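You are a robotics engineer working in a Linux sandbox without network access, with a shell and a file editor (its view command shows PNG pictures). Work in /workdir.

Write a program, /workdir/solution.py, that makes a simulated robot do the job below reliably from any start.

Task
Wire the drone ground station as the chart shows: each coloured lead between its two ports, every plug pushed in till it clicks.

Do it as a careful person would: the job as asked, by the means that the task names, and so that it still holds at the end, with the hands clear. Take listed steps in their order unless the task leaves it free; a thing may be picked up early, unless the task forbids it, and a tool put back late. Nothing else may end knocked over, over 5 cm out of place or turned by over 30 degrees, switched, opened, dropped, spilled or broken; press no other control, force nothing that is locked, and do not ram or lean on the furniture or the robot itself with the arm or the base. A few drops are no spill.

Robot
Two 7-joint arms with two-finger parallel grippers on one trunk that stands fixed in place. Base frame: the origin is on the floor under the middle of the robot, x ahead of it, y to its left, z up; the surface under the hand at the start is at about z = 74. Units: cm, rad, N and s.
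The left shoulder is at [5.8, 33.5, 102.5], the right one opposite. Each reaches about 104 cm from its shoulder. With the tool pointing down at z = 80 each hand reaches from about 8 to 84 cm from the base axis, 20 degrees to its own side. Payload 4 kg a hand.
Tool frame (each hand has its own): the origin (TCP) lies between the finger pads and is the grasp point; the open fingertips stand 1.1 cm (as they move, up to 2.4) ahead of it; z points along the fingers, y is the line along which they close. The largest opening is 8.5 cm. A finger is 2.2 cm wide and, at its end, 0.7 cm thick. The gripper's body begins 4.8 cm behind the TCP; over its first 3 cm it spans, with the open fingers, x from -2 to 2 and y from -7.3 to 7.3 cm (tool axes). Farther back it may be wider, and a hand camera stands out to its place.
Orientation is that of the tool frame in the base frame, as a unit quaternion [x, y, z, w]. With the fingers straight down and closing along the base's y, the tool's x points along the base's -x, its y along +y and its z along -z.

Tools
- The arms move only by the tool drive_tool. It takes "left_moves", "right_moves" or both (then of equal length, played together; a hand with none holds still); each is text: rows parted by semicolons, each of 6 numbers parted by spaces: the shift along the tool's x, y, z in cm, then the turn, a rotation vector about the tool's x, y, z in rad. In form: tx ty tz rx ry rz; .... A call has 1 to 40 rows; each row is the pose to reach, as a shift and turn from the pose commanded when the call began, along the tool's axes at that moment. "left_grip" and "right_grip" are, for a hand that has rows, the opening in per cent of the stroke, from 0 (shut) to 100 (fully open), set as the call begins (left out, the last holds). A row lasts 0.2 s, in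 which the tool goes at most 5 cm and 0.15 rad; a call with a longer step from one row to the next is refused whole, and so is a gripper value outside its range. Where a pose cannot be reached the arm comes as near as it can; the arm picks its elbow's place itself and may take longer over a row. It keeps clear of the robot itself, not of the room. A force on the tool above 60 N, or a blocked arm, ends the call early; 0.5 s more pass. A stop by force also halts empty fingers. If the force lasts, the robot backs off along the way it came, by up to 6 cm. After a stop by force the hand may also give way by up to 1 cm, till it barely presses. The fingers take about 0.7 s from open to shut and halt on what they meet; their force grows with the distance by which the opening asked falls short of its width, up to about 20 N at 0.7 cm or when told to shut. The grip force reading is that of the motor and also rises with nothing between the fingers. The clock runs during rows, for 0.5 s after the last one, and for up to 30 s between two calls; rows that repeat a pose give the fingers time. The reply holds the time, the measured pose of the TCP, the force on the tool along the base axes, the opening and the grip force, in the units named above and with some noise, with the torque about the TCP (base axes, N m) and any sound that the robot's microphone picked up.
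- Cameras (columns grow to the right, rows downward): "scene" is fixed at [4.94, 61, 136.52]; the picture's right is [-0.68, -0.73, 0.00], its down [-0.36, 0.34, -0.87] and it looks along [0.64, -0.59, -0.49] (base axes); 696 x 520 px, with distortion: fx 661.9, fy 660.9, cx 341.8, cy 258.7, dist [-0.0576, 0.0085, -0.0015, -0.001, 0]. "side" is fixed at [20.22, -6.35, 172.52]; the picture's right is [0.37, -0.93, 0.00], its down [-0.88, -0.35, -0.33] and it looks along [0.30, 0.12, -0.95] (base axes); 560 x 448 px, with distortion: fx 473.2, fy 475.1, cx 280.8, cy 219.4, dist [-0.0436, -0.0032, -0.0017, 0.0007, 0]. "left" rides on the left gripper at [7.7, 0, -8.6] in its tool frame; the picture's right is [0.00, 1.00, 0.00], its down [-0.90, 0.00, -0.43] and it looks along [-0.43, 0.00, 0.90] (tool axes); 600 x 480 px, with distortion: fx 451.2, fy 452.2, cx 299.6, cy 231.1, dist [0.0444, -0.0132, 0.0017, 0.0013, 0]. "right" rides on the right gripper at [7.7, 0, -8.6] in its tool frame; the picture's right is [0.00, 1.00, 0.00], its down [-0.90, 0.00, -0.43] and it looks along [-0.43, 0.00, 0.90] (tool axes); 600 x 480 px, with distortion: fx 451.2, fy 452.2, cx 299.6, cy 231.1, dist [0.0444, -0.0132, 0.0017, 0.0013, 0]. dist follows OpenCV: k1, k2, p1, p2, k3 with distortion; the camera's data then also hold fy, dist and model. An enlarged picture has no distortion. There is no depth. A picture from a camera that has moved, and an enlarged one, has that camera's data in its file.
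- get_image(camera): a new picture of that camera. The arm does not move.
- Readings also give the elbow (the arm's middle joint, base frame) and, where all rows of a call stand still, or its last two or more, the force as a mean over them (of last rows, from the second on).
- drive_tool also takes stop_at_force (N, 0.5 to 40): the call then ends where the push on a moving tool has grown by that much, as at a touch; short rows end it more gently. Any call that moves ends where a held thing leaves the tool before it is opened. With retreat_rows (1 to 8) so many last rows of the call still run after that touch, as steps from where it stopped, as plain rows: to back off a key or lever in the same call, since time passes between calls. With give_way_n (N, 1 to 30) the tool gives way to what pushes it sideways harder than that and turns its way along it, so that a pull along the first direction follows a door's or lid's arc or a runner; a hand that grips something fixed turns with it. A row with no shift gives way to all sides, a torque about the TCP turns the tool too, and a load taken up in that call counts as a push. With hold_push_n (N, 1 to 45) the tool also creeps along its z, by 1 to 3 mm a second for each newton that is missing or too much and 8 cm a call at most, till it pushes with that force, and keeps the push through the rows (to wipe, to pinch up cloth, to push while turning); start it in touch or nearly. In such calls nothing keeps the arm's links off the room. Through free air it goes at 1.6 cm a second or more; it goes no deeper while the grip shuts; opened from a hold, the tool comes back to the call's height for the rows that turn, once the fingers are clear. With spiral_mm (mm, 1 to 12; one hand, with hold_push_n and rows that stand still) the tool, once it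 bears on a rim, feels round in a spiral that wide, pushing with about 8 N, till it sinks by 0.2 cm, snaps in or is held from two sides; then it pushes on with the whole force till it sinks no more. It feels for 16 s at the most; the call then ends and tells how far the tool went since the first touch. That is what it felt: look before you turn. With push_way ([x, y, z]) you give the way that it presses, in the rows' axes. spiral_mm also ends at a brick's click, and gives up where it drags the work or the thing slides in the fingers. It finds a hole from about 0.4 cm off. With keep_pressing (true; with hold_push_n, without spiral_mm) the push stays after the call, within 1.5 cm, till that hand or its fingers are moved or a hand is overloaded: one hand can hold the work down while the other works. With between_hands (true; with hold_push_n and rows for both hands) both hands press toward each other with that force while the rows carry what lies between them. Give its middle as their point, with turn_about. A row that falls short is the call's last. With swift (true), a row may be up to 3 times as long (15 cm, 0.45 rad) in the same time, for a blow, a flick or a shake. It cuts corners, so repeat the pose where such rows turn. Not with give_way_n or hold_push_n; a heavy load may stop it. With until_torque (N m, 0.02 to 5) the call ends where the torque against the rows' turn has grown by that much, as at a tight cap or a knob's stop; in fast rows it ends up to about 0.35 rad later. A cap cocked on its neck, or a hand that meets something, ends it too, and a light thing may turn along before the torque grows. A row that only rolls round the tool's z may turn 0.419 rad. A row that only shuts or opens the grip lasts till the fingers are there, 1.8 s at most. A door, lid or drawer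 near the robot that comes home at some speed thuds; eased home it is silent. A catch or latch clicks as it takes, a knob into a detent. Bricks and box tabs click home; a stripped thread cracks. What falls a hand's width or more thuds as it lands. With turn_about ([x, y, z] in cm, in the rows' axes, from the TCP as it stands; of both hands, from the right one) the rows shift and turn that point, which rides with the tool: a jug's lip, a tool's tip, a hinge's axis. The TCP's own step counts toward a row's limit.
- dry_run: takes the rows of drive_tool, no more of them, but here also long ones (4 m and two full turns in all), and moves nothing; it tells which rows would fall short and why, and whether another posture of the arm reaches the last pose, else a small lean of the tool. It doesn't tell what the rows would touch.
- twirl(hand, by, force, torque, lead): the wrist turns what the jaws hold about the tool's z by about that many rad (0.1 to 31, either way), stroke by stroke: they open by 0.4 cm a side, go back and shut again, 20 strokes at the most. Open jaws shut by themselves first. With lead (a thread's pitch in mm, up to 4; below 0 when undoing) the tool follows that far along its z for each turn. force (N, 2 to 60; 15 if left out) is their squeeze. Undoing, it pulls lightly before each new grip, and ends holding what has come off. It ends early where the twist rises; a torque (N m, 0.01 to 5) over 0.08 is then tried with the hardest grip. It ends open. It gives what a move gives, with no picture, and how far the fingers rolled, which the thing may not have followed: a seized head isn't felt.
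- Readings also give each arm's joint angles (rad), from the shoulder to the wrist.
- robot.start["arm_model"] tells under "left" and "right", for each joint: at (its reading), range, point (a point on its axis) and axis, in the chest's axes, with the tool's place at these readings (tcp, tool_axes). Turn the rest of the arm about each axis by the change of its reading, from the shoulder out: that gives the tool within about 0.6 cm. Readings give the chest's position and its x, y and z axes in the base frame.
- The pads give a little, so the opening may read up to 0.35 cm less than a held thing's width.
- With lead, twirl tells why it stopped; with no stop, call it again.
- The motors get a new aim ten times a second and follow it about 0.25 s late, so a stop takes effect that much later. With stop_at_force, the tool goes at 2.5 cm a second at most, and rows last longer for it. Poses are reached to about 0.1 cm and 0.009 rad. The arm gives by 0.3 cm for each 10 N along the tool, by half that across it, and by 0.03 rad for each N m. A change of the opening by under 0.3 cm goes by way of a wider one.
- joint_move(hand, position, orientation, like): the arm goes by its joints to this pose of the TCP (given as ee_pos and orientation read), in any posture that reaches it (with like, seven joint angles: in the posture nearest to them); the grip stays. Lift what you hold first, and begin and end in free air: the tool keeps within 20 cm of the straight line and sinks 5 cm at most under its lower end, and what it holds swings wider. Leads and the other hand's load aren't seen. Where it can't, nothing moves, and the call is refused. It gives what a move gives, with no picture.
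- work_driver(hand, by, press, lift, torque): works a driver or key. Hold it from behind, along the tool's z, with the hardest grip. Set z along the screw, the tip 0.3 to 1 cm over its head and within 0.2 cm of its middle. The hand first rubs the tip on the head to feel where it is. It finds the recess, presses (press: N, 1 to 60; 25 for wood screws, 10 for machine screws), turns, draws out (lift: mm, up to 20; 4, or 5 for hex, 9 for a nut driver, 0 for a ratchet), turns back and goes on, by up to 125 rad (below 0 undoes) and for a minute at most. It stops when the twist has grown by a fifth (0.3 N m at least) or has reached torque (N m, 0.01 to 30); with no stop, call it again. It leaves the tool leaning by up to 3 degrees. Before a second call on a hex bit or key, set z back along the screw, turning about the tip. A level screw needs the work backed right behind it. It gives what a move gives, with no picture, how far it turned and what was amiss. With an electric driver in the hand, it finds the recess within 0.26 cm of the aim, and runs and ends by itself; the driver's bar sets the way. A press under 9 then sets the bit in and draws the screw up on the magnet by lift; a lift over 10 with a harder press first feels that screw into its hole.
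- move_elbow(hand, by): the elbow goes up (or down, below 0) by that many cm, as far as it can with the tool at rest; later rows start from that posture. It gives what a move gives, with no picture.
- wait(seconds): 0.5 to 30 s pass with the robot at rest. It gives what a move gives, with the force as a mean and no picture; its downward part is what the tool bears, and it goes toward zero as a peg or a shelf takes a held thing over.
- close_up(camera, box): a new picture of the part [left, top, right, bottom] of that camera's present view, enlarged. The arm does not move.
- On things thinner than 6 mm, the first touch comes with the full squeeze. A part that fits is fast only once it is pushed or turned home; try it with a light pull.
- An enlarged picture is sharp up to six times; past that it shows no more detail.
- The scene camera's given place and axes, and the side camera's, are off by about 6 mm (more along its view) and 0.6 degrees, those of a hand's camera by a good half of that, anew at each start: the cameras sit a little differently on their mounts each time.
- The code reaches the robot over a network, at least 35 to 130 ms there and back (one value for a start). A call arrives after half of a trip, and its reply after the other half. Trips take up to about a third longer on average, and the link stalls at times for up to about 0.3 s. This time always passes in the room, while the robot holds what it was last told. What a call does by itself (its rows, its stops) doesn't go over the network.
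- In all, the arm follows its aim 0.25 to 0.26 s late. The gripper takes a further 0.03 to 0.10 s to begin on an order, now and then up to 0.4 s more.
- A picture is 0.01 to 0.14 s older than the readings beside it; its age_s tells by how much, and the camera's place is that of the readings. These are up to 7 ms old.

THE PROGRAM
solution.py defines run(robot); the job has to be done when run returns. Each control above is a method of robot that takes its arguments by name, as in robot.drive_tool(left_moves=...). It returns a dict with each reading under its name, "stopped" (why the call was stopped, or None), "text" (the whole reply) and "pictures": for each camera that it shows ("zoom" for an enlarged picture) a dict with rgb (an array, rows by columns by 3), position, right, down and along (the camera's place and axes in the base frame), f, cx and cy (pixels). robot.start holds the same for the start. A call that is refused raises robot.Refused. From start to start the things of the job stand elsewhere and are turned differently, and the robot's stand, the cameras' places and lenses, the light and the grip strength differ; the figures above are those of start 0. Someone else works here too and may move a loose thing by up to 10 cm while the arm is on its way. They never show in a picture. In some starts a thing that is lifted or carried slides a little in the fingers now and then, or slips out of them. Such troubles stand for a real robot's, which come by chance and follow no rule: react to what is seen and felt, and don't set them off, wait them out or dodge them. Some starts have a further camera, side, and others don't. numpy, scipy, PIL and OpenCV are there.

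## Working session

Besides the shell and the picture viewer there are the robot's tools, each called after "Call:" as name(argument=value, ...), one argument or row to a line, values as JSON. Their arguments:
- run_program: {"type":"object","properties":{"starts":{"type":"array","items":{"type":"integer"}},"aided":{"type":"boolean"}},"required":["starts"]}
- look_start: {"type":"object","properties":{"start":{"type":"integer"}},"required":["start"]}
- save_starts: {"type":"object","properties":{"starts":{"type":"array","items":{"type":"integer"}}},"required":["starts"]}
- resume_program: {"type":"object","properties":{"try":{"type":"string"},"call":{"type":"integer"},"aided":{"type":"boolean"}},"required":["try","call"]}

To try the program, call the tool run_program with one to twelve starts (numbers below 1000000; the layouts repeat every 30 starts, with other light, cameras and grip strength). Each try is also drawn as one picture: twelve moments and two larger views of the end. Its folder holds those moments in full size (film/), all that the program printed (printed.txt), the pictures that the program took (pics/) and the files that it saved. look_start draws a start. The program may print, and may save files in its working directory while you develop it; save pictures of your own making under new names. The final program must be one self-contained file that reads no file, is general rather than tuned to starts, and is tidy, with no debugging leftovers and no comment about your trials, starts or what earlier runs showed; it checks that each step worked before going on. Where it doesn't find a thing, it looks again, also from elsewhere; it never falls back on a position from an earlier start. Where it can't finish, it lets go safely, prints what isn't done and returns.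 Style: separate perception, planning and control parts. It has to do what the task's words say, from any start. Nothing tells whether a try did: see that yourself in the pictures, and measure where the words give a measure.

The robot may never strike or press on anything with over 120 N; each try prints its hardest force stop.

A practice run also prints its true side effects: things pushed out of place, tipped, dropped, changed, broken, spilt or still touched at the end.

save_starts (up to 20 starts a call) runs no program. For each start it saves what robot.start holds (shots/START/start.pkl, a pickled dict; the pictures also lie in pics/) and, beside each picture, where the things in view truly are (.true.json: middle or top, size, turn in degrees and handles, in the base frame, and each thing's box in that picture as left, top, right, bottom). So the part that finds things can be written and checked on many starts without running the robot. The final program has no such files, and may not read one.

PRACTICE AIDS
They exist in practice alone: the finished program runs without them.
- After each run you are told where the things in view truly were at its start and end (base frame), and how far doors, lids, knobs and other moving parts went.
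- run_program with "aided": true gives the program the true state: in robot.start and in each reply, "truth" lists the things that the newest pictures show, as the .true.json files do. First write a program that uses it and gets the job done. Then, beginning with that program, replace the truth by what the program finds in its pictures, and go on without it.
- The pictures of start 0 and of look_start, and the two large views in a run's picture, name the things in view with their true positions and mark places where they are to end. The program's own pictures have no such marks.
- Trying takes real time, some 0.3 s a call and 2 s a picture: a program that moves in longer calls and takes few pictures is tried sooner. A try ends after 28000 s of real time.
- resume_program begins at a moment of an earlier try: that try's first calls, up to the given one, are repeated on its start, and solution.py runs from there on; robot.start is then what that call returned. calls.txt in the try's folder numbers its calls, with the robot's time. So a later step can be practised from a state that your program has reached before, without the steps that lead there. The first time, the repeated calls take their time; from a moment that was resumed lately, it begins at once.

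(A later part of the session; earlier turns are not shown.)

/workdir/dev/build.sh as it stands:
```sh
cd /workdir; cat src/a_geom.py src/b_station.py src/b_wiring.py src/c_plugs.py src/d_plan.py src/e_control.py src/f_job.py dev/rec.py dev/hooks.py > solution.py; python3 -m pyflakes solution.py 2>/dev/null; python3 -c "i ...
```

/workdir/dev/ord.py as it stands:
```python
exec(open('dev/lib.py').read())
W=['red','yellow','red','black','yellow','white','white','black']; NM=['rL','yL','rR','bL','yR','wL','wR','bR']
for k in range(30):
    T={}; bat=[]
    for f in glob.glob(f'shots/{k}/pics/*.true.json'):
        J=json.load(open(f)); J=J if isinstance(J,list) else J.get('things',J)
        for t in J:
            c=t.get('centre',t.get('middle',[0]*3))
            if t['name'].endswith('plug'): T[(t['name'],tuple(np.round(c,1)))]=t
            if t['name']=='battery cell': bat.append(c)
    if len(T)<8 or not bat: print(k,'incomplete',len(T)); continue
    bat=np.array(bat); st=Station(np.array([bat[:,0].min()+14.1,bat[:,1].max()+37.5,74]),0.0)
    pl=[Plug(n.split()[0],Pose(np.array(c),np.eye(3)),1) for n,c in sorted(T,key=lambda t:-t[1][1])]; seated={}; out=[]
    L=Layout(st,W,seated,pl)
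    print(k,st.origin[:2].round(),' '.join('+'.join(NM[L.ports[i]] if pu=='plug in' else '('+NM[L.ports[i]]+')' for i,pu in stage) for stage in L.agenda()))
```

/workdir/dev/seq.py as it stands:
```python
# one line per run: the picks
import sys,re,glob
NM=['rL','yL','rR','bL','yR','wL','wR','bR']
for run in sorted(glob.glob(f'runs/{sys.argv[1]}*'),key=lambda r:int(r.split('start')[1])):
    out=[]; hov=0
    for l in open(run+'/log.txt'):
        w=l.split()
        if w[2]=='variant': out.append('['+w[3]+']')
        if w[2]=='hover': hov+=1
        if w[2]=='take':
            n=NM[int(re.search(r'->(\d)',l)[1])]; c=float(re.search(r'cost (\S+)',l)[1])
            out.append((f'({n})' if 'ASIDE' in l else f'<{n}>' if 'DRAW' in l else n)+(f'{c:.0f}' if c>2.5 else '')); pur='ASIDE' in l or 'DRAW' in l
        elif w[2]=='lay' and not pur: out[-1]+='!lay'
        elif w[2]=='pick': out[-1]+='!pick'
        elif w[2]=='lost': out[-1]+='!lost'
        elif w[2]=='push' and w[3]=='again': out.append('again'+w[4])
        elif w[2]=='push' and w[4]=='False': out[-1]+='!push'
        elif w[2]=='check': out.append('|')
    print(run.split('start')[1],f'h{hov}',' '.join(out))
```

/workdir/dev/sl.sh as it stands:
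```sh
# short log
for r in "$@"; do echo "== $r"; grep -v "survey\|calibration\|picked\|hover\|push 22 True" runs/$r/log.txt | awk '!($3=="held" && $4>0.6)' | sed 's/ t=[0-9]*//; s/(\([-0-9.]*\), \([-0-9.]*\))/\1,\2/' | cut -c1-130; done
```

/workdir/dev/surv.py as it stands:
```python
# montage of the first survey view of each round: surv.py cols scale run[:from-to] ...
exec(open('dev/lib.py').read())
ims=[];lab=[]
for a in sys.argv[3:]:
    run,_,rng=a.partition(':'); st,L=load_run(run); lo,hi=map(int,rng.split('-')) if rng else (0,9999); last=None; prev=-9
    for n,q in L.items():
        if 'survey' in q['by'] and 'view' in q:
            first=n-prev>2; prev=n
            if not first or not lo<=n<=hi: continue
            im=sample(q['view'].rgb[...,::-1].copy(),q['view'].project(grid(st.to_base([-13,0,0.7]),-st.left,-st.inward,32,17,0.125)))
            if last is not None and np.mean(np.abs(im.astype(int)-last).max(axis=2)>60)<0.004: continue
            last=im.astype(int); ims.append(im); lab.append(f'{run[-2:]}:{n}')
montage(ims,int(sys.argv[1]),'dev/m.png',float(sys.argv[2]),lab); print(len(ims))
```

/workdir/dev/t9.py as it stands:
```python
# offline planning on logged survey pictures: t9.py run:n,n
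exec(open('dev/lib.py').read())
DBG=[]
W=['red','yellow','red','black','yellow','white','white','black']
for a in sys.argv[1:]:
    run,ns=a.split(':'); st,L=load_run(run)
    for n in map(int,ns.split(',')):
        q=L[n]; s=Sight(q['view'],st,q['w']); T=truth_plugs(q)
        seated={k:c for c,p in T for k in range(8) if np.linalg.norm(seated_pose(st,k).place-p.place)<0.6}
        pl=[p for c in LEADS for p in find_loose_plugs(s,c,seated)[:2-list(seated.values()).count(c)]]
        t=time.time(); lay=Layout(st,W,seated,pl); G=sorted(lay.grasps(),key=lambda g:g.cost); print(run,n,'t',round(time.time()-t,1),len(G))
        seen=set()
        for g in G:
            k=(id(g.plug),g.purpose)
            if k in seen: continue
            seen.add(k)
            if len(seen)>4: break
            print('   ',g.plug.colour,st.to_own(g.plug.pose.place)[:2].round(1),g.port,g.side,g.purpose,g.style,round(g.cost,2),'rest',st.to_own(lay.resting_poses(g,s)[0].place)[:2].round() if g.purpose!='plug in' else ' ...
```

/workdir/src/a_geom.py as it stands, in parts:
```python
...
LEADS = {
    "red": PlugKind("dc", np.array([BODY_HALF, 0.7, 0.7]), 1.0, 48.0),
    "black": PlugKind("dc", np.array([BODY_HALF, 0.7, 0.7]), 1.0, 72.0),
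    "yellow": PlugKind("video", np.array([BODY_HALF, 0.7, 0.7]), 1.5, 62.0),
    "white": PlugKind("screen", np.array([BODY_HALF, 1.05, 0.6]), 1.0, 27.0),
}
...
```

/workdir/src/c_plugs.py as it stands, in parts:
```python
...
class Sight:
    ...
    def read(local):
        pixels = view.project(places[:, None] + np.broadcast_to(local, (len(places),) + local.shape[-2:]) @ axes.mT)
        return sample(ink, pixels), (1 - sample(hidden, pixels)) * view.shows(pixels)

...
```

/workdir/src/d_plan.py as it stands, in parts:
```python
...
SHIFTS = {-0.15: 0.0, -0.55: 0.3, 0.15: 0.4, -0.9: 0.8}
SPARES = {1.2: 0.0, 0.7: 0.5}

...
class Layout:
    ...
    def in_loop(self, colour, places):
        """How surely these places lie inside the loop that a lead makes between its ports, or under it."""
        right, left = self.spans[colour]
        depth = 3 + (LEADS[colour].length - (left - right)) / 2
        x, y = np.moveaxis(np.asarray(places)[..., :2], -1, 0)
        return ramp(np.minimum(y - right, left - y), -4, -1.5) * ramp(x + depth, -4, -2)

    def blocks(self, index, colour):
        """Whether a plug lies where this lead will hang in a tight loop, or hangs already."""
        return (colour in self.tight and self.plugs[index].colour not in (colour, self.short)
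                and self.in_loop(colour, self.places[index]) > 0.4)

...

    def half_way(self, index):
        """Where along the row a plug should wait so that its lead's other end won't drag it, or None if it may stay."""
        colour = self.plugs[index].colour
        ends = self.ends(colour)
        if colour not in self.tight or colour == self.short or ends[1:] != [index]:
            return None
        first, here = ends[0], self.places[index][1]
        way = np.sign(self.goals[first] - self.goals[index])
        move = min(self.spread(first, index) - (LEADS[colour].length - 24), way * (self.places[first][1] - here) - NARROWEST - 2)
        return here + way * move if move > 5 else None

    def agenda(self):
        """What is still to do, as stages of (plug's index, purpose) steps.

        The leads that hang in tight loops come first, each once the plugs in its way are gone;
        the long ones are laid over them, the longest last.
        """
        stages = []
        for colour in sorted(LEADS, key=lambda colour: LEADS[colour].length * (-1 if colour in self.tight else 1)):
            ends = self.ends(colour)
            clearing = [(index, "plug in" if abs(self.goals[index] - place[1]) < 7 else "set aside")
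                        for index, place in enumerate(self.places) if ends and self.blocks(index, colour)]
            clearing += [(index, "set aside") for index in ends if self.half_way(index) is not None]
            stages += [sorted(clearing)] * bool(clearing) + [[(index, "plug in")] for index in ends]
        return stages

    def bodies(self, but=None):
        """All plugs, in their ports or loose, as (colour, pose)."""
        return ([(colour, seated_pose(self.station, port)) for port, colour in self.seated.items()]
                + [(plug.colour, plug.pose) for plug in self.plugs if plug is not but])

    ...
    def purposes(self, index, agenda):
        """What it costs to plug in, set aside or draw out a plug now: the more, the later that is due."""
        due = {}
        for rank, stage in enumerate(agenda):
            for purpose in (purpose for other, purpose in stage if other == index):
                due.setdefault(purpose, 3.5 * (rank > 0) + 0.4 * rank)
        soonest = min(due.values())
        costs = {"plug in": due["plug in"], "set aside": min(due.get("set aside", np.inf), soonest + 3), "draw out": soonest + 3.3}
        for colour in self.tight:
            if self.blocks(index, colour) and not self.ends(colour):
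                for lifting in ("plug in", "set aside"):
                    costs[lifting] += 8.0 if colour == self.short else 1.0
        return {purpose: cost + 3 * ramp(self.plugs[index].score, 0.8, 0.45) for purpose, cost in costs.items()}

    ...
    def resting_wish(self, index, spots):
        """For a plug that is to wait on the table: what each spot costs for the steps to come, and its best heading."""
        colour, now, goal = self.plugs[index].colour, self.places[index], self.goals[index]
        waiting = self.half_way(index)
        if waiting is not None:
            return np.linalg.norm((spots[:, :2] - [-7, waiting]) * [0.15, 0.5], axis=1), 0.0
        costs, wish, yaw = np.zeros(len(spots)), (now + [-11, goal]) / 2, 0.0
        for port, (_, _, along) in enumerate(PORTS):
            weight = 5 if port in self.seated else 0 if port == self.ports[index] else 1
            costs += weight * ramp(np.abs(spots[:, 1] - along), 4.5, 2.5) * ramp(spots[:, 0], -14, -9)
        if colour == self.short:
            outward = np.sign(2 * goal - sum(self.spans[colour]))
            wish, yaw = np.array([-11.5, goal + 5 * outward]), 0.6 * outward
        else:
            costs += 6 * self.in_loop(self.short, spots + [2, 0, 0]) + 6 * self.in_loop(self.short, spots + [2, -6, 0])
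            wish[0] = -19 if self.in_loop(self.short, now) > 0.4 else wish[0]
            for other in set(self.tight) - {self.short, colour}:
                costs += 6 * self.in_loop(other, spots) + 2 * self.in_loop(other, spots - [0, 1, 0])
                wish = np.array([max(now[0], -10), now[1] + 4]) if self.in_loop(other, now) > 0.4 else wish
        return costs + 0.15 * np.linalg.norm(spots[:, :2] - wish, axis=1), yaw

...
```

Call:
run_program(
  starts=[3,13,24,5,23,14,17,22,27,28,18,9],
  aided=true,
)

```text
start 3: the program ran to its end; ended at 485 s after 312 calls; force stops 0; side effects: none; picture: runs/016_start3/film.png
truly, at the start (base frame, cm): black lead middle [21.8, 13.8, 74.2]; black plug middle [35.6, 34.4, 74.7], turned -94.0 degrees; black plug middle [32.6, -8.5, 74.7], turned -94.0 degrees; yellow lead middle [27.0, 11.2, 74.3]; yellow plug middle [35.9, 28.9, 74.7], turned -83.0 degrees; yellow plug middle [39.9, -3.9, 74.7], turned -83.0 degrees; red lead middle [33.6, 4.2, 74.4]; red plug middle [44.4, 13.0, 74.7], turned -101.0 degrees; red plug middle [40.1, -9.6, 74.7], turned -101.0 degrees; white lead middle [37.8, 11.7, 74.3]; white plug middle [44.3, 18.3, 74.6], turned -89.0 degrees; white plug middle [44.5, 5.3, 74.6], turned -89.0 degrees; battery cell middle [40.0, -24.4, 78.0], turned -90.0 degrees; battery cell middle [34.8, -24.4, 78.0], turned -90.0 degrees; battery cell middle [45.2, -24.4, 78.0], turned -90.0 degrees; battery cell middle [40.0, -29.6, 78.0], turned -90.0 degrees
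truly, at the end (base frame, cm): black lead middle [32.1, 3.9, 75.2]; black plug middle [47.5, 17.2, 77.7], turned -90.0 degrees; black plug middle [47.5, -11.5, 77.6], turned -90.0 degrees; yellow lead middle [34.7, 20.2, 75.4]; yellow plug middle [47.7, 30.6, 77.6], turned -90.0 degrees; yellow plug middle [47.7, 9.2, 77.6], turned -90.0 degrees; red lead middle [43.2, 33.0, 77.7]; red plug middle [47.5, 36.0, 77.7], turned 90.0 degrees; red plug middle [47.5, 22.6, 77.7], turned -90.0 degrees; white lead middle [40.4, -0.6, 77.3]; white plug middle [47.5, 3.8, 77.7], turned -91.0 degrees; white plug middle [47.5, -5.1, 77.7], turned -89.0 degrees; cell spacer middle [32.1, -46.0, 76.0], turned -90.0 degrees; cell holder middle [52.5, -46.0, 78.3], turned -90.0 degrees; contact board middle [25.9, -46.0, 76.3], turned -90.0 degrees; pack parts board middle [29.0, -46.0, 74.7], turned -90.0 degrees
yellow plug clicked into receiver VIDEO OUT
red plug clicked into supply DC A
white plug clicked into monitor SCREEN
red plug clicked into receiver DC IN
white plug clicked into recorder SCREEN
yellow plug clicked into recorder VIDEO IN
black plug clicked into monitor DC IN
black plug clicked into supply DC B
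All eight plugs are in.

start 13: the program ran to its end; ended at 430 s after 242 calls; force stops 0; side effects: none; picture: runs/016_start13/film.png
truly, at the start (base frame, cm): black lead middle [32.2, 4.5, 74.2]; black plug middle [49.1, 22.7, 74.7], turned -103.0 degrees; black plug middle [39.6, -19.2, 74.7], turned -103.0 degrees; yellow lead middle [37.0, -7.2, 74.4]; yellow plug middle [51.6, 6.2, 74.7], turned -104.0 degrees; yellow plug middle [43.8, -25.9, 74.7], turned -104.0 degrees; red lead middle [41.8, 1.1, 74.3]; red plug middle [47.4, 14.3, 74.7], turned -78.0 degrees; red plug middle [53.3, -7.9, 74.7], turned -75.0 degrees; white lead middle [46.2, 3.4, 74.3]; white plug middle [52.3, 10.3, 74.6], turned -86.0 degrees; white plug middle [53.2, -2.6, 74.6], turned -86.0 degrees; battery cell middle [50.0, -34.4, 78.0], turned -90.0 degrees; battery cell middle [44.8, -34.4, 78.0], turned -90.0 degrees; battery cell middle [55.2, -34.4, 78.0], turned -90.0 degrees; battery cell middle [50.0, -39.6, 78.0], turned -90.0 degrees
truly, at the end (base frame, cm): black lead middle [48.3, -7.9, 76.0]; black plug middle [57.5, 7.2, 77.7], turned -90.0 degrees; black plug middle [57.5, -21.5, 77.7], turned -90.0 degrees; yellow lead middle [49.5, 2.5, 76.2]; yellow plug middle [57.7, 20.6, 77.6], turned -89.0 degrees; yellow plug middle [57.7, -0.8, 77.6], turned -89.0 degrees; red lead middle [50.4, 18.2, 76.4]; red plug middle [57.5, 26.0, 77.6], turned -90.0 degrees; red plug middle [57.5, 12.6, 77.6], turned -91.0 degrees; white lead middle [50.5, -10.6, 76.5]; white plug middle [57.5, -6.2, 77.6], turned -90.0 degrees; white plug middle [57.5, -15.1, 77.6], turned -88.0 degrees; cell spacer middle [42.1, -56.0, 76.0], turned -90.0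 degrees; contact board middle [35.9, -56.0, 76.3], turned -90.0 degrees; pack parts board middle [39.0, -56.0, 74.7], turned -90.0 degrees; battery cell middle [44.8, -39.6, 78.0], turned -90.0 degrees
red plug clicked into receiver DC IN
red plug clicked into supply DC A
white plug clicked into monitor SCREEN
white plug clicked into recorder SCREEN
yellow plug clicked into receiver VIDEO OUT
yellow plug clicked into recorder VIDEO IN
black plug clicked into supply DC B
black plug clicked into monitor DC IN
All eight plugs are in.

start 24: the program ran to its end; ended at 406 s after 232 calls; force stops 0; side effects: none; picture: runs/016_start24/film.png
truly, at the start (base frame, cm): black lead middle [36.5, 0.5, 74.3]; black plug middle [44.6, 24.0, 74.7], turned -79.0 degrees; black plug middle [52.7, -18.3, 74.7], turned -79.0 degrees; yellow lead middle [39.9, -7.0, 74.4]; yellow plug middle [54.5, 8.6, 74.7], turned -97.0 degrees; yellow plug middle [50.3, -24.1, 74.7], turned -97.0 degrees; red lead middle [39.1, 4.9, 74.3]; red plug middle [50.4, 14.2, 74.7], turned -103.0 degrees; red plug middle [45.3, -8.2, 74.7], turned -103.0 degrees; white lead middle [41.8, 0.9, 74.3]; white plug middle [46.0, 9.1, 74.6], turned -72.0 degrees; white plug middle [50.1, -3.2, 74.6], turned -72.0 degrees; battery cell middle [44.8, -34.4, 78.0], turned -90.0 degrees; battery cell middle [50.0, -34.4, 78.0], turned -90.0 degrees; battery cell middle [55.2, -34.4, 78.0], turned -90.0 degrees; battery cell middle [44.8, -39.6, 78.0], turned -90.0 degrees
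truly, at the end (base frame, cm): black lead middle [42.8, -5.2, 75.2]; black plug middle [57.5, 7.2, 77.6], turned -90.0 degrees; black plug middle [57.5, -21.5, 77.6], turned -90.0 degrees; yellow lead middle [44.3, 6.8, 75.5]; yellow plug middle [57.7, 20.6, 77.6], turned -90.0 degrees; yellow plug middle [57.7, -0.8, 77.6], turned -90.0 degrees; red lead middle [47.6, 19.2, 75.7]; red plug middle [57.5, 26.0, 77.6], turned -90.0 degrees; red plug middle [57.5, 12.6, 77.6], turned -90.0 degrees; white lead middle [50.4, -10.7, 77.3]; white plug middle [57.5, -6.2, 77.7], turned -90.0 degrees; white plug middle [57.5, -15.2, 77.7], turned -89.0 degrees; cell spacer middle [42.1, -56.0, 76.0], turned -90.0 degrees; contact board middle [35.9, -56.0, 76.3], turned -90.0 degrees; pack parts board middle [39.0, -56.0, 74.7], turned -90.0 degrees; battery cell middle [44.8, -39.6, 78.0], turned -90.0 degrees
red plug clicked into receiver DC IN
red plug clicked into supply DC A
black plug clicked into monitor DC IN
white plug clicked into monitor SCREEN
white plug clicked into recorder SCREEN
yellow plug clicked into recorder VIDEO IN
black plug clicked into supply DC B
yellow plug clicked into receiver VIDEO OUT
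All eight plugs are in.

start 5: the program ran to its end; ended at 429 s after 264 calls; force stops 0; side effects: none; picture: runs/016_start5/film.png
truly, at the start (base frame, cm): black lead middle [30.9, 0.9, 74.2]; black plug middle [43.6, 22.3, 74.7], turned -91.0 degrees; black plug middle [43.2, -20.7, 74.7], turned -91.0 degrees; yellow lead middle [39.9, 10.1, 74.3]; yellow plug middle [52.7, 25.2, 74.7], turned -97.0 degrees; yellow plug middle [48.9, -7.6, 74.7], turned -97.0 degrees; red lead middle [42.9, 7.7, 74.3]; red plug middle [51.7, 19.3, 74.7], turned -90.0 degrees; red plug middle [51.9, -3.7, 74.7], turned -89.0 degrees; white lead middle [43.3, 7.0, 74.3]; white plug middle [50.1, 13.3, 74.6], turned -91.0 degrees; white plug middle [49.8, 0.3, 74.6], turned -91.0 degrees; battery cell middle [50.0, -29.4, 78.0], turned -90.0 degrees; battery cell middle [55.2, -29.4, 78.0], turned -90.0 degrees; battery cell middle [44.8, -29.4, 78.0], turned -90.0 degrees; battery cell middle [50.0, -34.6, 78.0], turned -90.0 degrees
truly, at the end (base frame, cm): black lead middle [42.4, -0.2, 75.2]; black plug middle [57.5, 12.2, 77.6], turned -90.0 degrees; black plug middle [57.5, -16.5, 77.6], turned -90.0 degrees; yellow lead middle [45.1, 13.1, 75.2]; yellow plug middle [57.7, 25.6, 77.6], turned -90.0 degrees; yellow plug middle [57.7, 4.2, 77.6], turned -90.0 degrees; red lead middle [47.6, 24.1, 75.9]; red plug middle [57.5, 31.0, 77.6], turned -90.0 degrees; red plug middle [57.5, 17.6, 77.6], turned -90.0 degrees; white lead middle [50.4, -5.6, 77.2]; white plug middle [57.5, -1.2, 77.7], turned -90.0 degrees; white plug middle [57.5, -10.1, 77.6], turned -90.0 degrees; cell spacer middle [42.1, -51.0, 76.0], turned -90.0 degrees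; contact board middle [35.9, -51.0, 76.3], turned -90.0 degrees; pack parts board middle [39.0, -51.0, 74.7], turned -90.0 degrees; battery cell middle [44.8, -34.6, 78.0], turned -90.0 degrees
yellow plug clicked into receiver VIDEO OUT
red plug clicked into receiver DC IN
red plug clicked into supply DC A
white plug clicked into monitor SCREEN
white plug clicked into recorder SCREEN
yellow plug clicked into recorder VIDEO IN
black plug clicked into supply DC B
black plug clicked into monitor DC IN
All eight plugs are in.

start 23: the program ran to its end; ended at 620 s after 363 calls; force stops 0; side effects: none; picture: runs/016_start23/film.png
truly, at the start (base frame, cm): black lead middle [33.9, 14.2, 74.3]; black plug middle [48.7, 34.1, 74.7], turned -97.0 degrees; black plug middle [43.7, -8.6, 74.7], turned -97.0 degrees; yellow lead middle [39.6, 12.1, 74.3]; yellow plug middle [51.9, 27.7, 74.7], turned -95.0 degrees; yellow plug middle [49.3, -5.2, 74.7], turned -95.0 degrees; red lead middle [41.3, 12.8, 74.3]; red plug middle [49.9, 24.5, 74.7], turned -89.0 degrees; red plug middle [50.5, 1.5, 74.7], turned -89.0 degrees; white lead middle [44.4, 13.8, 74.3]; white plug middle [52.0, 19.0, 74.6], turned -100.0 degrees; white plug middle [49.7, 6.2, 74.6], turned -100.0 degrees; battery cell middle [44.8, -24.4, 78.0], turned -90.0 degrees; battery cell middle [50.0, -24.4, 78.0], turned -90.0 degrees; battery cell middle [44.8, -29.6, 78.0], turned -90.0 degrees; battery cell middle [55.2, -24.4, 78.0], turned -90.0 degrees
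truly, at the end (base frame, cm): black lead middle [42.4, 4.8, 75.3]; black plug middle [57.5, 17.2, 77.6], turned -90.0 degrees; black plug middle [57.5, -11.5, 77.7], turned -90.0 degrees; yellow lead middle [45.2, 19.5, 75.2]; yellow plug middle [57.7, 30.6, 77.6], turned -90.0 degrees; yellow plug middle [57.7, 9.2, 77.6], turned -90.0 degrees; red lead middle [47.7, 29.7, 76.0]; red plug middle [57.5, 36.0, 77.7], turned -90.0 degrees; red plug middle [57.5, 22.6, 77.6], turned -90.0 degrees; white lead middle [50.4, -0.6, 77.4]; white plug middle [57.4, 3.8, 77.7], turned -91.0 degrees; white plug middle [57.5, -5.2, 77.7], turned -89.0 degrees; cell spacer middle [42.1, -46.0, 76.0], turned -90.0 degrees; contact board middle [35.9, -46.0, 76.3], turned -90.0 degrees; pack parts board middle [39.0, -46.0, 74.7], turned -90.0 degrees; battery cell middle [44.8, -29.6, 78.0], turned -90.0 degrees
red plug clicked into supply DC A
yellow plug clicked into receiver VIDEO OUT
white plug clicked into monitor SCREEN
white plug clicked into recorder SCREEN
yellow plug clicked into recorder VIDEO IN
black plug clicked into supply DC B
black plug clicked into monitor DC IN
red plug clicked into receiver DC IN
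All eight plugs are in.

start 14: the program ran to its end; ended at 417 s after 242 calls; force stops 0; side effects: none; picture: runs/016_start14/film.png
truly, at the start (base frame, cm): black lead middle [37.4, 6.7, 74.3]; black plug middle [50.1, 28.0, 74.7], turned -91.0 degrees; black plug middle [49.5, -15.0, 74.7], turned -91.0 degrees; yellow lead middle [44.2, 4.3, 74.3]; yellow plug middle [51.7, 22.8, 74.7], turned -78.0 degrees; yellow plug middle [58.6, -9.5, 74.7], turned -78.0 degrees; red lead middle [45.9, 7.1, 74.3]; red plug middle [55.4, 18.1, 74.7], turned -93.0 degrees; red plug middle [54.2, -4.9, 74.7], turned -92.0 degrees; white lead middle [52.1, 6.6, 74.3]; white plug middle [57.3, 14.2, 74.6], turned -79.0 degrees; white plug middle [59.8, 1.5, 74.6], turned -79.0 degrees; battery cell middle [49.8, -29.4, 78.0], turned -90.0 degrees; battery cell middle [55.0, -29.4, 78.0], turned -90.0 degrees; battery cell middle [49.8, -34.6, 78.0], turned -90.0 degrees; battery cell middle [60.2, -29.4, 78.0], turned -90.0 degrees
truly, at the end (base frame, cm): black lead middle [47.4, -0.1, 75.2]; black plug middle [62.5, 12.2, 77.6], turned -90.0 degrees; black plug middle [62.5, -16.5, 77.6], turned -90.0 degrees; yellow lead middle [50.0, 16.1, 75.3]; yellow plug middle [62.7, 25.6, 77.6], turned -90.0 degrees; yellow plug middle [62.7, 4.2, 77.6], turned -90.0 degrees; red lead middle [52.5, 24.1, 75.8]; red plug middle [62.5, 31.0, 77.6], turned -90.0 degrees; red plug middle [62.5, 17.6, 77.6], turned -90.0 degrees; white lead middle [55.4, -5.6, 77.1]; white plug middle [62.5, -1.2, 77.7], turned -90.0 degrees; white plug middle [62.5, -10.1, 77.6], turned -90.0 degrees; contact board middle [40.9, -51.0, 76.3], turned -90.0 degrees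; cell spacer middle [47.1, -51.0, 76.0], turned -90.0 degrees; pack parts board middle [44.0, -51.0, 74.7], turned -90.0 degrees; battery cell middle [49.8, -34.6, 78.0], turned -90.0 degrees
yellow plug clicked into receiver VIDEO OUT
red plug clicked into receiver DC IN
red plug clicked into supply DC A
white plug clicked into monitor SCREEN
white plug clicked into recorder SCREEN
yellow plug clicked into recorder VIDEO IN
black plug clicked into supply DC B
black plug clicked into monitor DC IN
All eight plugs are in.

start 17: the program ran to its end; ended at 461 s after 267 calls; force stops 0; side effects: none; picture: runs/016_start17/film.png
truly, at the start (base frame, cm): black lead middle [43.8, 1.0, 74.3]; black plug middle [53.9, 23.7, 74.7], turned -84.0 degrees; black plug middle [58.4, -19.1, 74.7], turned -84.0 degrees; yellow lead middle [48.3, -0.4, 74.3]; yellow plug middle [56.7, 17.6, 74.7], turned -81.0 degrees; yellow plug middle [61.7, -15.0, 74.7], turned -81.0 degrees; red lead middle [52.2, 0.9, 74.4]; red plug middle [59.7, 13.3, 74.7], turned -85.0 degrees; red plug middle [61.8, -9.5, 74.7], turned -82.0 degrees; white lead middle [52.2, 1.8, 74.4]; white plug middle [58.8, 7.6, 74.6], turned -95.0 degrees; white plug middle [58.9, -4.1, 74.6], turned -87.0 degrees; battery cell middle [54.8, -34.4, 78.0], turned -90.0 degrees; battery cell middle [60.0, -34.4, 78.0], turned -90.0 degrees; battery cell middle [54.8, -39.6, 78.0], turned -90.0 degrees; battery cell middle [60.0, -39.6, 78.0], turned -90.0 degrees
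truly, at the end (base frame, cm): black lead middle [52.6, -6.6, 76.6]; black plug middle [67.4, 7.1, 77.6], turned -87.0 degrees; black plug middle [67.5, -21.5, 77.6], turned -90.0 degrees; yellow lead middle [54.9, 10.3, 75.1]; yellow plug middle [67.7, 20.6, 77.6], turned -90.0 degrees; yellow plug middle [67.7, -0.8, 77.6], turned -90.0 degrees; red lead middle [61.8, 13.0, 76.8]; red plug middle [67.5, 25.9, 77.6], turned -87.0 degrees; red plug middle [67.4, 12.5, 77.6], turned -87.0 degrees; white lead middle [61.8, -5.6, 76.9]; white plug middle [58.7, 6.8, 75.5], turned 14.0 degrees; white plug middle [67.5, -15.1, 77.6], turned -91.0 degrees; contact board middle [45.9, -56.0, 76.3], turned -90.0 degrees; cell spacer middle [52.1, -56.0, 76.0], turned -90.0 degrees; pack parts board middle [49.0, -56.0, 74.7], turned -90.0 degrees; battery cell middle [54.8, -39.6, 78.0], turned -90.0 degrees
yellow plug clicked into receiver VIDEO OUT
red plug clicked into receiver DC IN
red plug clicked into supply DC A
yellow plug clicked into recorder VIDEO IN
black plug clicked into supply DC B
black plug clicked into monitor DC IN
white plug clicked into monitor SCREEN
Not done: no way was found to take the remaining plugs. Still without a plug: recorder SCREEN.

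start 22: the program ran to its end; ended at 476 s after 273 calls; force stops 0; side effects: none; picture: runs/016_start22/film.png
truly, at the start (base frame, cm): black lead middle [39.9, 5.7, 74.3]; black plug middle [47.5, 28.9, 74.7], turned -79.0 degrees; black plug middle [56.4, -13.0, 74.7], turned -79.0 degrees; yellow lead middle [35.5, 6.5, 74.3]; yellow plug middle [45.6, 23.6, 74.7], turned -86.0 degrees; yellow plug middle [47.5, -9.3, 74.7], turned -87.0 degrees; red lead middle [41.6, 6.1, 74.3]; red plug middle [49.2, 18.5, 74.7], turned -84.0 degrees; red plug middle [51.7, -4.4, 74.7], turned -84.0 degrees; white lead middle [43.7, 8.7, 74.3]; white plug middle [51.7, 13.3, 74.6], turned -105.0 degrees; white plug middle [48.4, 0.7, 74.6], turned -105.0 degrees; battery cell middle [44.8, -29.4, 78.0], turned -90.0 degrees; battery cell middle [50.0, -29.4, 78.0], turned -90.0 degrees; battery cell middle [55.2, -29.4, 78.0], turned -90.0 degrees; battery cell middle [44.8, -34.6, 78.0], turned -90.0 degrees
truly, at the end (base frame, cm): black lead middle [45.4, 4.5, 75.4]; black plug middle [57.5, 12.2, 77.7], turned -90.0 degrees; black plug middle [57.5, -16.5, 77.6], turned 138.0 degrees; yellow lead middle [44.9, 15.5, 75.3]; yellow plug middle [57.7, 25.6, 77.6], turned -91.0 degrees; yellow plug middle [57.7, 4.2, 77.6], turned -90.0 degrees; red lead middle [47.5, 24.1, 76.1]; red plug middle [57.5, 31.0, 77.6], turned -90.0 degrees; red plug middle [57.5, 17.6, 77.7], turned -90.0 degrees; white lead middle [50.4, -5.6, 77.3]; white plug middle [57.4, -1.1, 77.7], turned -92.0 degrees; white plug middle [57.5, -10.1, 77.7], turned -89.0 degrees; cell spacer middle [42.1, -51.0, 76.0], turned -90.0 degrees; contact board middle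 [35.9, -51.0, 76.3], turned -90.0 degrees; pack parts board middle [39.0, -51.0, 74.7], turned -90.0 degrees; battery cell middle [44.8, -34.6, 78.0], turned -90.0 degrees
yellow plug clicked into receiver VIDEO OUT
red plug clicked into receiver DC IN
red plug clicked into supply DC A
white plug clicked into monitor SCREEN
white plug clicked into recorder SCREEN
yellow plug clicked into recorder VIDEO IN
black plug clicked into monitor DC IN
black plug clicked into supply DC B
All eight plugs are in.

start 27: the program ran to its end; ended at 396 s after 230 calls; force stops 0; side effects: none; picture: runs/016_start27/film.png
truly, at the start (base frame, cm): black lead middle [31.4, -9.6, 74.3]; black plug middle [40.2, 13.1, 74.7], turned -81.0 degrees; black plug middle [47.5, -29.2, 74.7], turned -84.0 degrees; yellow lead middle [34.0, -7.5, 74.3]; yellow plug middle [46.3, 8.2, 74.7], turned -93.0 degrees; yellow plug middle [43.6, -24.7, 74.7], turned -94.0 degrees; red lead middle [33.8, -8.2, 74.5]; red plug middle [42.5, 3.4, 74.7], turned -89.0 degrees; red plug middle [42.9, -19.6, 74.7], turned -89.0 degrees; white lead middle [38.3, -7.4, 74.3]; white plug middle [44.2, -0.2, 74.6], turned -84.0 degrees; white plug middle [45.5, -13.2, 74.6], turned -84.0 degrees; battery cell middle [45.0, -44.4, 78.0], turned -90.0 degrees; battery cell middle [50.2, -44.4, 78.0], turned -90.0 degrees; battery cell middle [39.8, -44.4, 78.0], turned -90.0 degrees; battery cell middle [45.0, -49.6, 78.0], turned -90.0 degrees
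truly, at the end (base frame, cm): black lead middle [37.3, -15.1, 75.3]; black plug middle [52.5, -2.8, 77.6], turned -90.0 degrees; black plug middle [52.5, -31.4, 77.6], turned -92.0 degrees; yellow lead middle [40.2, -1.9, 75.3]; yellow plug middle [52.7, 10.6, 77.6], turned -90.0 degrees; yellow plug middle [52.7, -10.8, 77.6], turned -90.0 degrees; red lead middle [42.4, 9.5, 76.0]; red plug middle [52.5, 16.0, 77.7], turned -90.0 degrees; red plug middle [52.5, 2.6, 77.7], turned -90.0 degrees; white lead middle [45.4, -20.5, 77.3]; white plug middle [52.5, -16.1, 77.7], turned -91.0 degrees; white plug middle [52.5, -25.1, 77.7], turned -89.0 degrees; battery cell middle [39.8, -49.6, 78.0], turned -90.0 degrees; battery cell middle [45.0, -49.6, 78.0], turned -90.0 degrees; battery cell middle [39.8, -44.4, 78.0], turned -90.0 degrees; battery cell middle [45.0, -44.4, 78.0], turned -90.0 degrees
yellow plug clicked into receiver VIDEO OUT
red plug clicked into receiver DC IN
red plug clicked into supply DC A
white plug clicked into monitor SCREEN
white plug clicked into recorder SCREEN
yellow plug clicked into recorder VIDEO IN
black plug clicked into supply DC B
black plug clicked into monitor DC IN
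All eight plugs are in.

start 28: the program ran to its end; ended at 402 s after 232 calls; force stops 0; side effects: none; picture: runs/016_start28/film.png
truly, at the start (base frame, cm): black lead middle [44.0, 7.9, 74.3]; black plug middle [56.8, 28.9, 74.7], turned -91.0 degrees; black plug middle [54.8, -14.0, 74.7], turned -91.0 degrees; yellow lead middle [43.2, 6.0, 74.4]; yellow plug middle [54.4, 22.3, 74.7], turned -91.0 degrees; yellow plug middle [54.2, -10.6, 74.7], turned -91.0 degrees; red lead middle [49.7, 8.0, 74.3]; red plug middle [59.7, 18.5, 74.7], turned -97.0 degrees; red plug middle [57.2, -4.4, 74.7], turned -96.0 degrees; white lead middle [46.8, 9.1, 74.6]; white plug middle [55.1, 13.5, 74.6], turned -106.0 degrees; white plug middle [51.4, 1.3, 74.7], turned -104.0 degrees; battery cell middle [49.8, -29.4, 78.0], turned -90.0 degrees; battery cell middle [55.0, -29.4, 78.0], turned -90.0 degrees; battery cell middle [49.8, -34.6, 78.0], turned -90.0 degrees; battery cell middle [60.2, -29.4, 78.0], turned -90.0 degrees
truly, at the end (base frame, cm): black lead middle [47.4, -0.3, 75.3]; black plug middle [62.5, 12.2, 77.6], turned -90.0 degrees; black plug middle [62.5, -16.5, 77.7], turned -90.0 degrees; yellow lead middle [50.2, 13.0, 75.3]; yellow plug middle [62.7, 25.6, 77.6], turned -90.0 degrees; yellow plug middle [62.7, 4.2, 77.6], turned -90.0 degrees; red lead middle [52.5, 24.3, 76.0]; red plug middle [62.5, 31.0, 77.6], turned -90.0 degrees; red plug middle [62.5, 17.6, 77.7], turned -90.0 degrees; white lead middle [55.4, -5.7, 77.3]; white plug middle [62.5, -1.2, 77.7], turned -90.0 degrees; white plug middle [62.5, -10.1, 77.7], turned -89.0 degrees; contact board middle [40.9, -51.0, 76.3], turned -90.0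 degrees; cell spacer middle [47.1, -51.0, 76.0], turned -90.0 degrees; pack parts board middle [44.0, -51.0, 74.7], turned -90.0 degrees; battery cell middle [49.8, -34.6, 78.0], turned -90.0 degrees
red plug clicked into receiver DC IN
yellow plug clicked into receiver VIDEO OUT
red plug clicked into supply DC A
white plug clicked into monitor SCREEN
white plug clicked into recorder SCREEN
yellow plug clicked into recorder VIDEO IN
black plug clicked into supply DC B
black plug clicked into monitor DC IN
All eight plugs are in.

start 18: the program ran to its end; ended at 534 s after 289 calls; force stops 0; side effects: none; picture: runs/016_start18/film.png
truly, at the start (base frame, cm): 
truly, at the end (base frame, cm): black lead middle [37.0, -6.4, 75.2]; black plug middle [52.5, 7.2, 77.6], turned -90.0 degrees; black plug middle [52.5, -21.5, 77.6], turned -90.0 degrees; yellow lead middle [40.2, 9.0, 75.3]; yellow plug middle [52.7, 20.6, 77.6], turned -89.0 degrees; yellow plug middle [52.7, -0.8, 77.6], turned -90.0 degrees; red lead middle [42.8, 17.8, 75.8]; red plug middle [52.5, 26.0, 77.6], turned -90.0 degrees; red plug middle [52.5, 12.5, 77.6], turned -87.0 degrees; white lead middle [45.4, -10.6, 77.1]; white plug middle [52.5, -6.2, 77.6], turned -90.0 degrees; white plug middle [52.5, -15.1, 77.7], turned -90.0 degrees; cell spacer middle [37.1, -56.0, 76.0], turned -90.0 degrees; battery cell middle [39.8, -39.6, 78.0], turned -90.0 degrees; contact board middle [30.9, -56.0, 76.3], turned -90.0 degrees; battery cell middle [45.0, -39.6, 78.0], turned -90.0 degrees
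red plug clicked into supply DC A
white plug clicked into monitor SCREEN
red plug clicked into receiver DC IN
white plug clicked into recorder SCREEN
yellow plug clicked into recorder VIDEO IN
black plug clicked into monitor DC IN
yellow plug clicked into receiver VIDEO OUT
black plug clicked into supply DC B
All eight plugs are in.

start 9: the program ran to its end; ended at 408 s after 230 calls; force stops 0; side effects: none; picture: runs/016_start9/film.png
truly, at the start (base frame, cm): 
truly, at the end (base frame, cm): black lead middle [37.4, -15.2, 75.3]; black plug middle [52.5, -2.8, 77.7], turned -90.0 degrees; black plug middle [52.5, -31.5, 77.6], turned -91.0 degrees; yellow lead middle [40.1, 1.5, 75.3]; yellow plug middle [52.7, 10.6, 77.6], turned -91.0 degrees; yellow plug middle [52.7, -10.8, 77.6], turned -90.0 degrees; red lead middle [42.5, 8.9, 75.8]; red plug middle [52.5, 16.0, 77.6], turned -90.0 degrees; red plug middle [52.5, 2.6, 77.6], turned -90.0 degrees; white lead middle [45.4, -20.7, 77.2]; white plug middle [52.5, -16.2, 77.6], turned -90.0 degrees; white plug middle [52.5, -25.1, 77.7], turned -88.0 degrees; battery cell middle [39.8, -49.6, 78.0], turned -90.0 degrees; battery cell middle [45.0, -49.6, 78.0], turned -90.0 degrees; battery cell middle [39.8, -44.4, 78.0], turned -90.0 degrees; battery cell middle [45.0, -44.4, 78.0], turned -90.0 degrees
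yellow plug clicked into receiver VIDEO OUT
red plug clicked into receiver DC IN
red plug clicked into supply DC A
white plug clicked into monitor SCREEN
white plug clicked into recorder SCREEN
yellow plug clicked into recorder VIDEO IN
black plug clicked into supply DC B
black plug clicked into monitor DC IN
All eight plugs are in.
```

```bash
cd /workdir; python3 dev/seq.py 016; sh dev/sl.sh 016_start17; python3 dev/surv.py 6 0.5 016_start17 016_start23:0-140 016_start18:0-130 016_start3:0-200
```

```text
3 h13 (rR) yL (bL) (bL)4 rR5 (yR)4 wR5 rL4 wL yR bR4 <bL>6 bL |
5 h12 (bL) yL (rR) (bL) rL rR (yR) wR wL yR bL bR |
9 h11 (rR) (bL) yL rL rR wR <yR>3 wL yR bL bR |
13 h12 (rR) (bL) rL rR wR wL yL yR bL <bR>4 bR3!pick bR |
14 h11 (rR) (bL) yL rL rR <yR>4 wR wL yR bL bR |
17 h11 (rR) (bL) yL rL rR yR <wR>4 bL4 bR5 wR7 |
18 h17 (rR) (bL) <yL>4 (bL) rR4 (yR)4 wR5 (yL)4 rL wL yR4 bR5 yL5 bL |
22 h12 (rR) (bL) yL3 rL rR (yR) (bL) wR wL yR bR bL |
23 h16 (rR) (bL) rR4 yL (yR)4 wR4 wL4 yR4 bL4 bR4 <rL>9!pick <rL>9 <rL>12 <rL>8 rL |
24 h12 (bL) (rR) rL rR bR wR wL yR bL6 <yL>4 yL3 |
27 h11 (bL) yL (rR) rL rR (yR) wR wL yR bL bR |
28 h12 (rR) (bL) rL4 yL rR (yR) wR wL yR bL bR |
== 016_start17
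#29 take r -7.2,-12.6,8 s0.91 ->2 right 0.2,-0.15 SET ASIDE cost 0.00 cl [0.0, 0.0]
#35 lay down [-7.  -1.   0.7]
#45 take b -15.1,20.6,6 s0.91 ->3 right 0.45,-0.15 SET ASIDE cost 0.30 cl [0.0, 0.0]
#56 lay down [-12.   28.    0.7]
#69 take y -12.5,14.4,9 s0.92 ->1 left 0.2,-0.15  cost 0.16 cl [0.0, 0.0]
#88 take r -9.2,10.3,1 s0.91 ->0 left 0.2,-0.15  cost 0.04 cl [0.0, 0.0]
#107 take r -6.3,-0.2,-23 s0.92 ->2 left 0.2,-0.15  cost 0.10 cl [0.0, 0.0]
#126 take y -10.0,-9.6,-14 s0.92 ->4 left 0.2,-0.15  cost 0.08 cl [0.0, 0.0]
#145 take w -7.0,4.7,-19 s0.86 ->6 left 0.0,4 DRAW OUT cost 3.80 cl [0.3, 0.3]
#150 lay down [-14.    1.    0.6]
#152 drawn stopped in row 6 (left hand): the force on the tool changed by as much as was asked; the commanded pose now lies on the
#163 take b -12.0,27.9,13 s0.91 ->3 left 0.2,-0.15  cost 4.40 cl [0.0, 0.0]
#183 take b -10.6,-21.9,-15 s0.91 ->7 right 0.45,-0.15  cost 4.60 cl [0.0, 0.0]
#207 take w -7.8,4.0,-24 s0.80 ->6 right 0.35,-0.15  cost 6.92 cl [1.3, 1.8]
#246 check {0: -0.25, 1: 0.1, 2: -0.2, 3: 0.2, 4: 0.15, 6: -0.1, 7: 0.3} [(0, 0.78, -0.25, True), (1, 0.91, 0.1, True), (2, 0.72, 
41
```

View /workdir/dev/m.png

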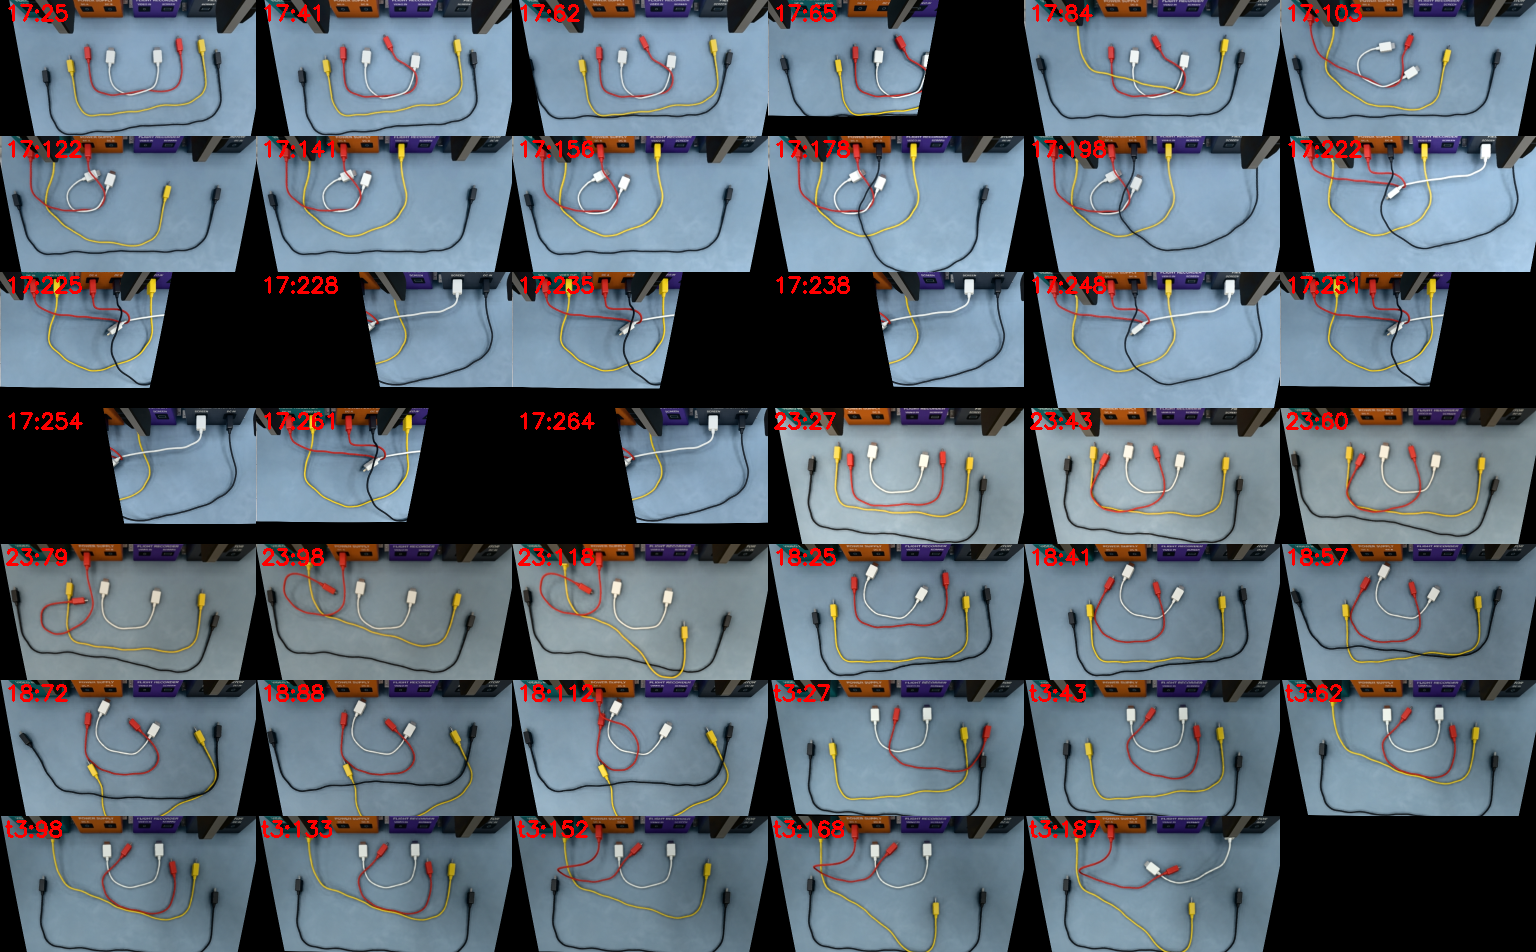

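```bash
cd /workdir; cp -r src dev/src_016; python3 - <<'E'
p='src/d_plan.py'; s=open(p).read()
a=s.index("    def half_way(self"); b=s.index("    def bodies(self")
s=s[:a]+'''    def agenda(self):
        """What is still to do, as (plug's index, purpose) steps.

        The shortest lead lies innermost and goes first, and each longer one is laid over those before it.
        Where a lead will hang in a tight loop, the plugs of the long leads are taken out of its way beforehand.
        """
        steps = []
        for colour in sorted(LEADS, key=lambda colour: LEADS[colour].length):
            ends = self.ends(colour)
            steps += sorted(((index, "plug in" if abs(self.goals[index] - place[1]) < 7 else "set aside")
                             for index, place in enumerate(self.places)
                             if ends and self.blocks(index, colour) and self.plugs[index].colour not in self.tight),
                            key=lambda step: step[1])
            steps += [(index, "plug in") for index in ends]
        return steps

'''+s[b:]
s=s.replace('''        for rank, stage in enumerate(agenda):
            for purpose in (purpose for other, purpose in stage if other == index):
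                due.setdefault(purpose, 3.5 * (rank > 0) + 0.4 * rank)
''','''        for rank, (other, purpose) in enumerate(agenda):
            if other == index:
                due.setdefault(purpose, 4.5 * (rank > 0) + 0.5 * rank)
''')
s=s.replace('''        waiting = self.half_way(index)
        if waiting is not None:
            return np.linalg.norm((spots[:, :2] - [-7, waiting]) * [0.15, 0.5], axis=1), 0.0
''','')
s=s.replace('''            costs += 6 * self.in_loop(self.short, spots + [2, 0, 0]) + 6 * self.in_loop(self.short, spots + [2, -6, 0])
            wish[0] = -19 if self.in_loop(self.short, now) > 0.4 else wish[0]
''','''            costs += 6 * self.in_loop(self.short, spots + [2, 0, 0])
            if self.ends(self.short):
                costs += 6 * self.in_loop(self.short, spots + [2, -6, 0])
                wish[0] = -19 if self.in_loop(self.short, now) > 0.4 else wish[0]
''')
s=s.replace("SPARES = {1.2: 0.0, 0.7: 0.5}","SPARES = {1.2: 0.0, 0.7: 0.5, 0.4: 1.0}")
open(p,'w').write(s)
p='dev/ord.py'; s=open(p).read()
s=s.replace("""' '.join('+'.join(NM[L.ports[i]] if pu=='plug in' else '('+NM[L.ports[i]]+')' for i,pu in stage) for stage in L.agenda())""","""' '.join(NM[L.ports[i]] if pu=='plug in' else '('+NM[L.ports[i]]+')' for i,pu in L.agenda())""")
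open(p,'w').write(s)
E
sh dev/build.sh; python3 dev/ord.py | cut -d']' -f2 | sort | uniq -c; python3 dev/t9.py 014_start23:27 014_start23:100 016_start3:27
```

```text
     19  (yR) wR wL yL (bL) rL rR yR yL bL bR
      4  bR (yR) wR wL yL (bL) rL rR yR yL bL bR
      1  wR wL (bL) rL rR yL yR bL bR
      1  wR wL (bL) rL rR yR yL bL bR
      2  wR wL yL (bL) rL rR yR yL bL bR
      1 18 incomplete 0
      1 21 incomplete 0
      1 9 incomplete 0
014_start23 27 t 5.3 1646
    yellow [-10.  -18.4] 4 left set aside (0.2, -0.15) 0.01 rest [-19. -14.]
    yellow [-10.  -18.4] 4 left draw out (0.0, 2) 3.46 rest [-19. -14.]
    white [-9.4 -6.9] 6 left plug in (0.45, -0.15) 5.3 rest 
    white [-7.   5.9] 5 left plug in (0.2, -0.15) 5.64 rest 
014_start23 100 t 3.1 830
    yellow [-7.3 14.7] 1 left draw out (0.0, 2) 3.6 rest [-15.   5.]
    yellow [-7.3 14.7] 1 left set aside (0.0, 0.15) 5.03 rest [-6. 28.]
    black [-10.3  21. ] 3 left set aside (0.2, 0.15) 5.97 rest [-9. 28.]
    yellow [-19.  -11.1] 4 left plug in (0.2, -0.15) 6.09 rest 
016_start3 27 t 5.5 1696
    yellow [ -9.4 -17. ] 4 left set aside (0.2, -0.15) 0.01 rest [-21.  -9.]
    yellow [ -9.4 -17. ] 4 left draw out (0.0, 2) 3.46 rest [-15. -26.]
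    white [-4.6 -7.7] 6 left plug in (0.45, -0.15) 5.3 rest 
    white [-4.8  5.3] 5 left plug in (0.2, -0.15) 5.56 rest 
```

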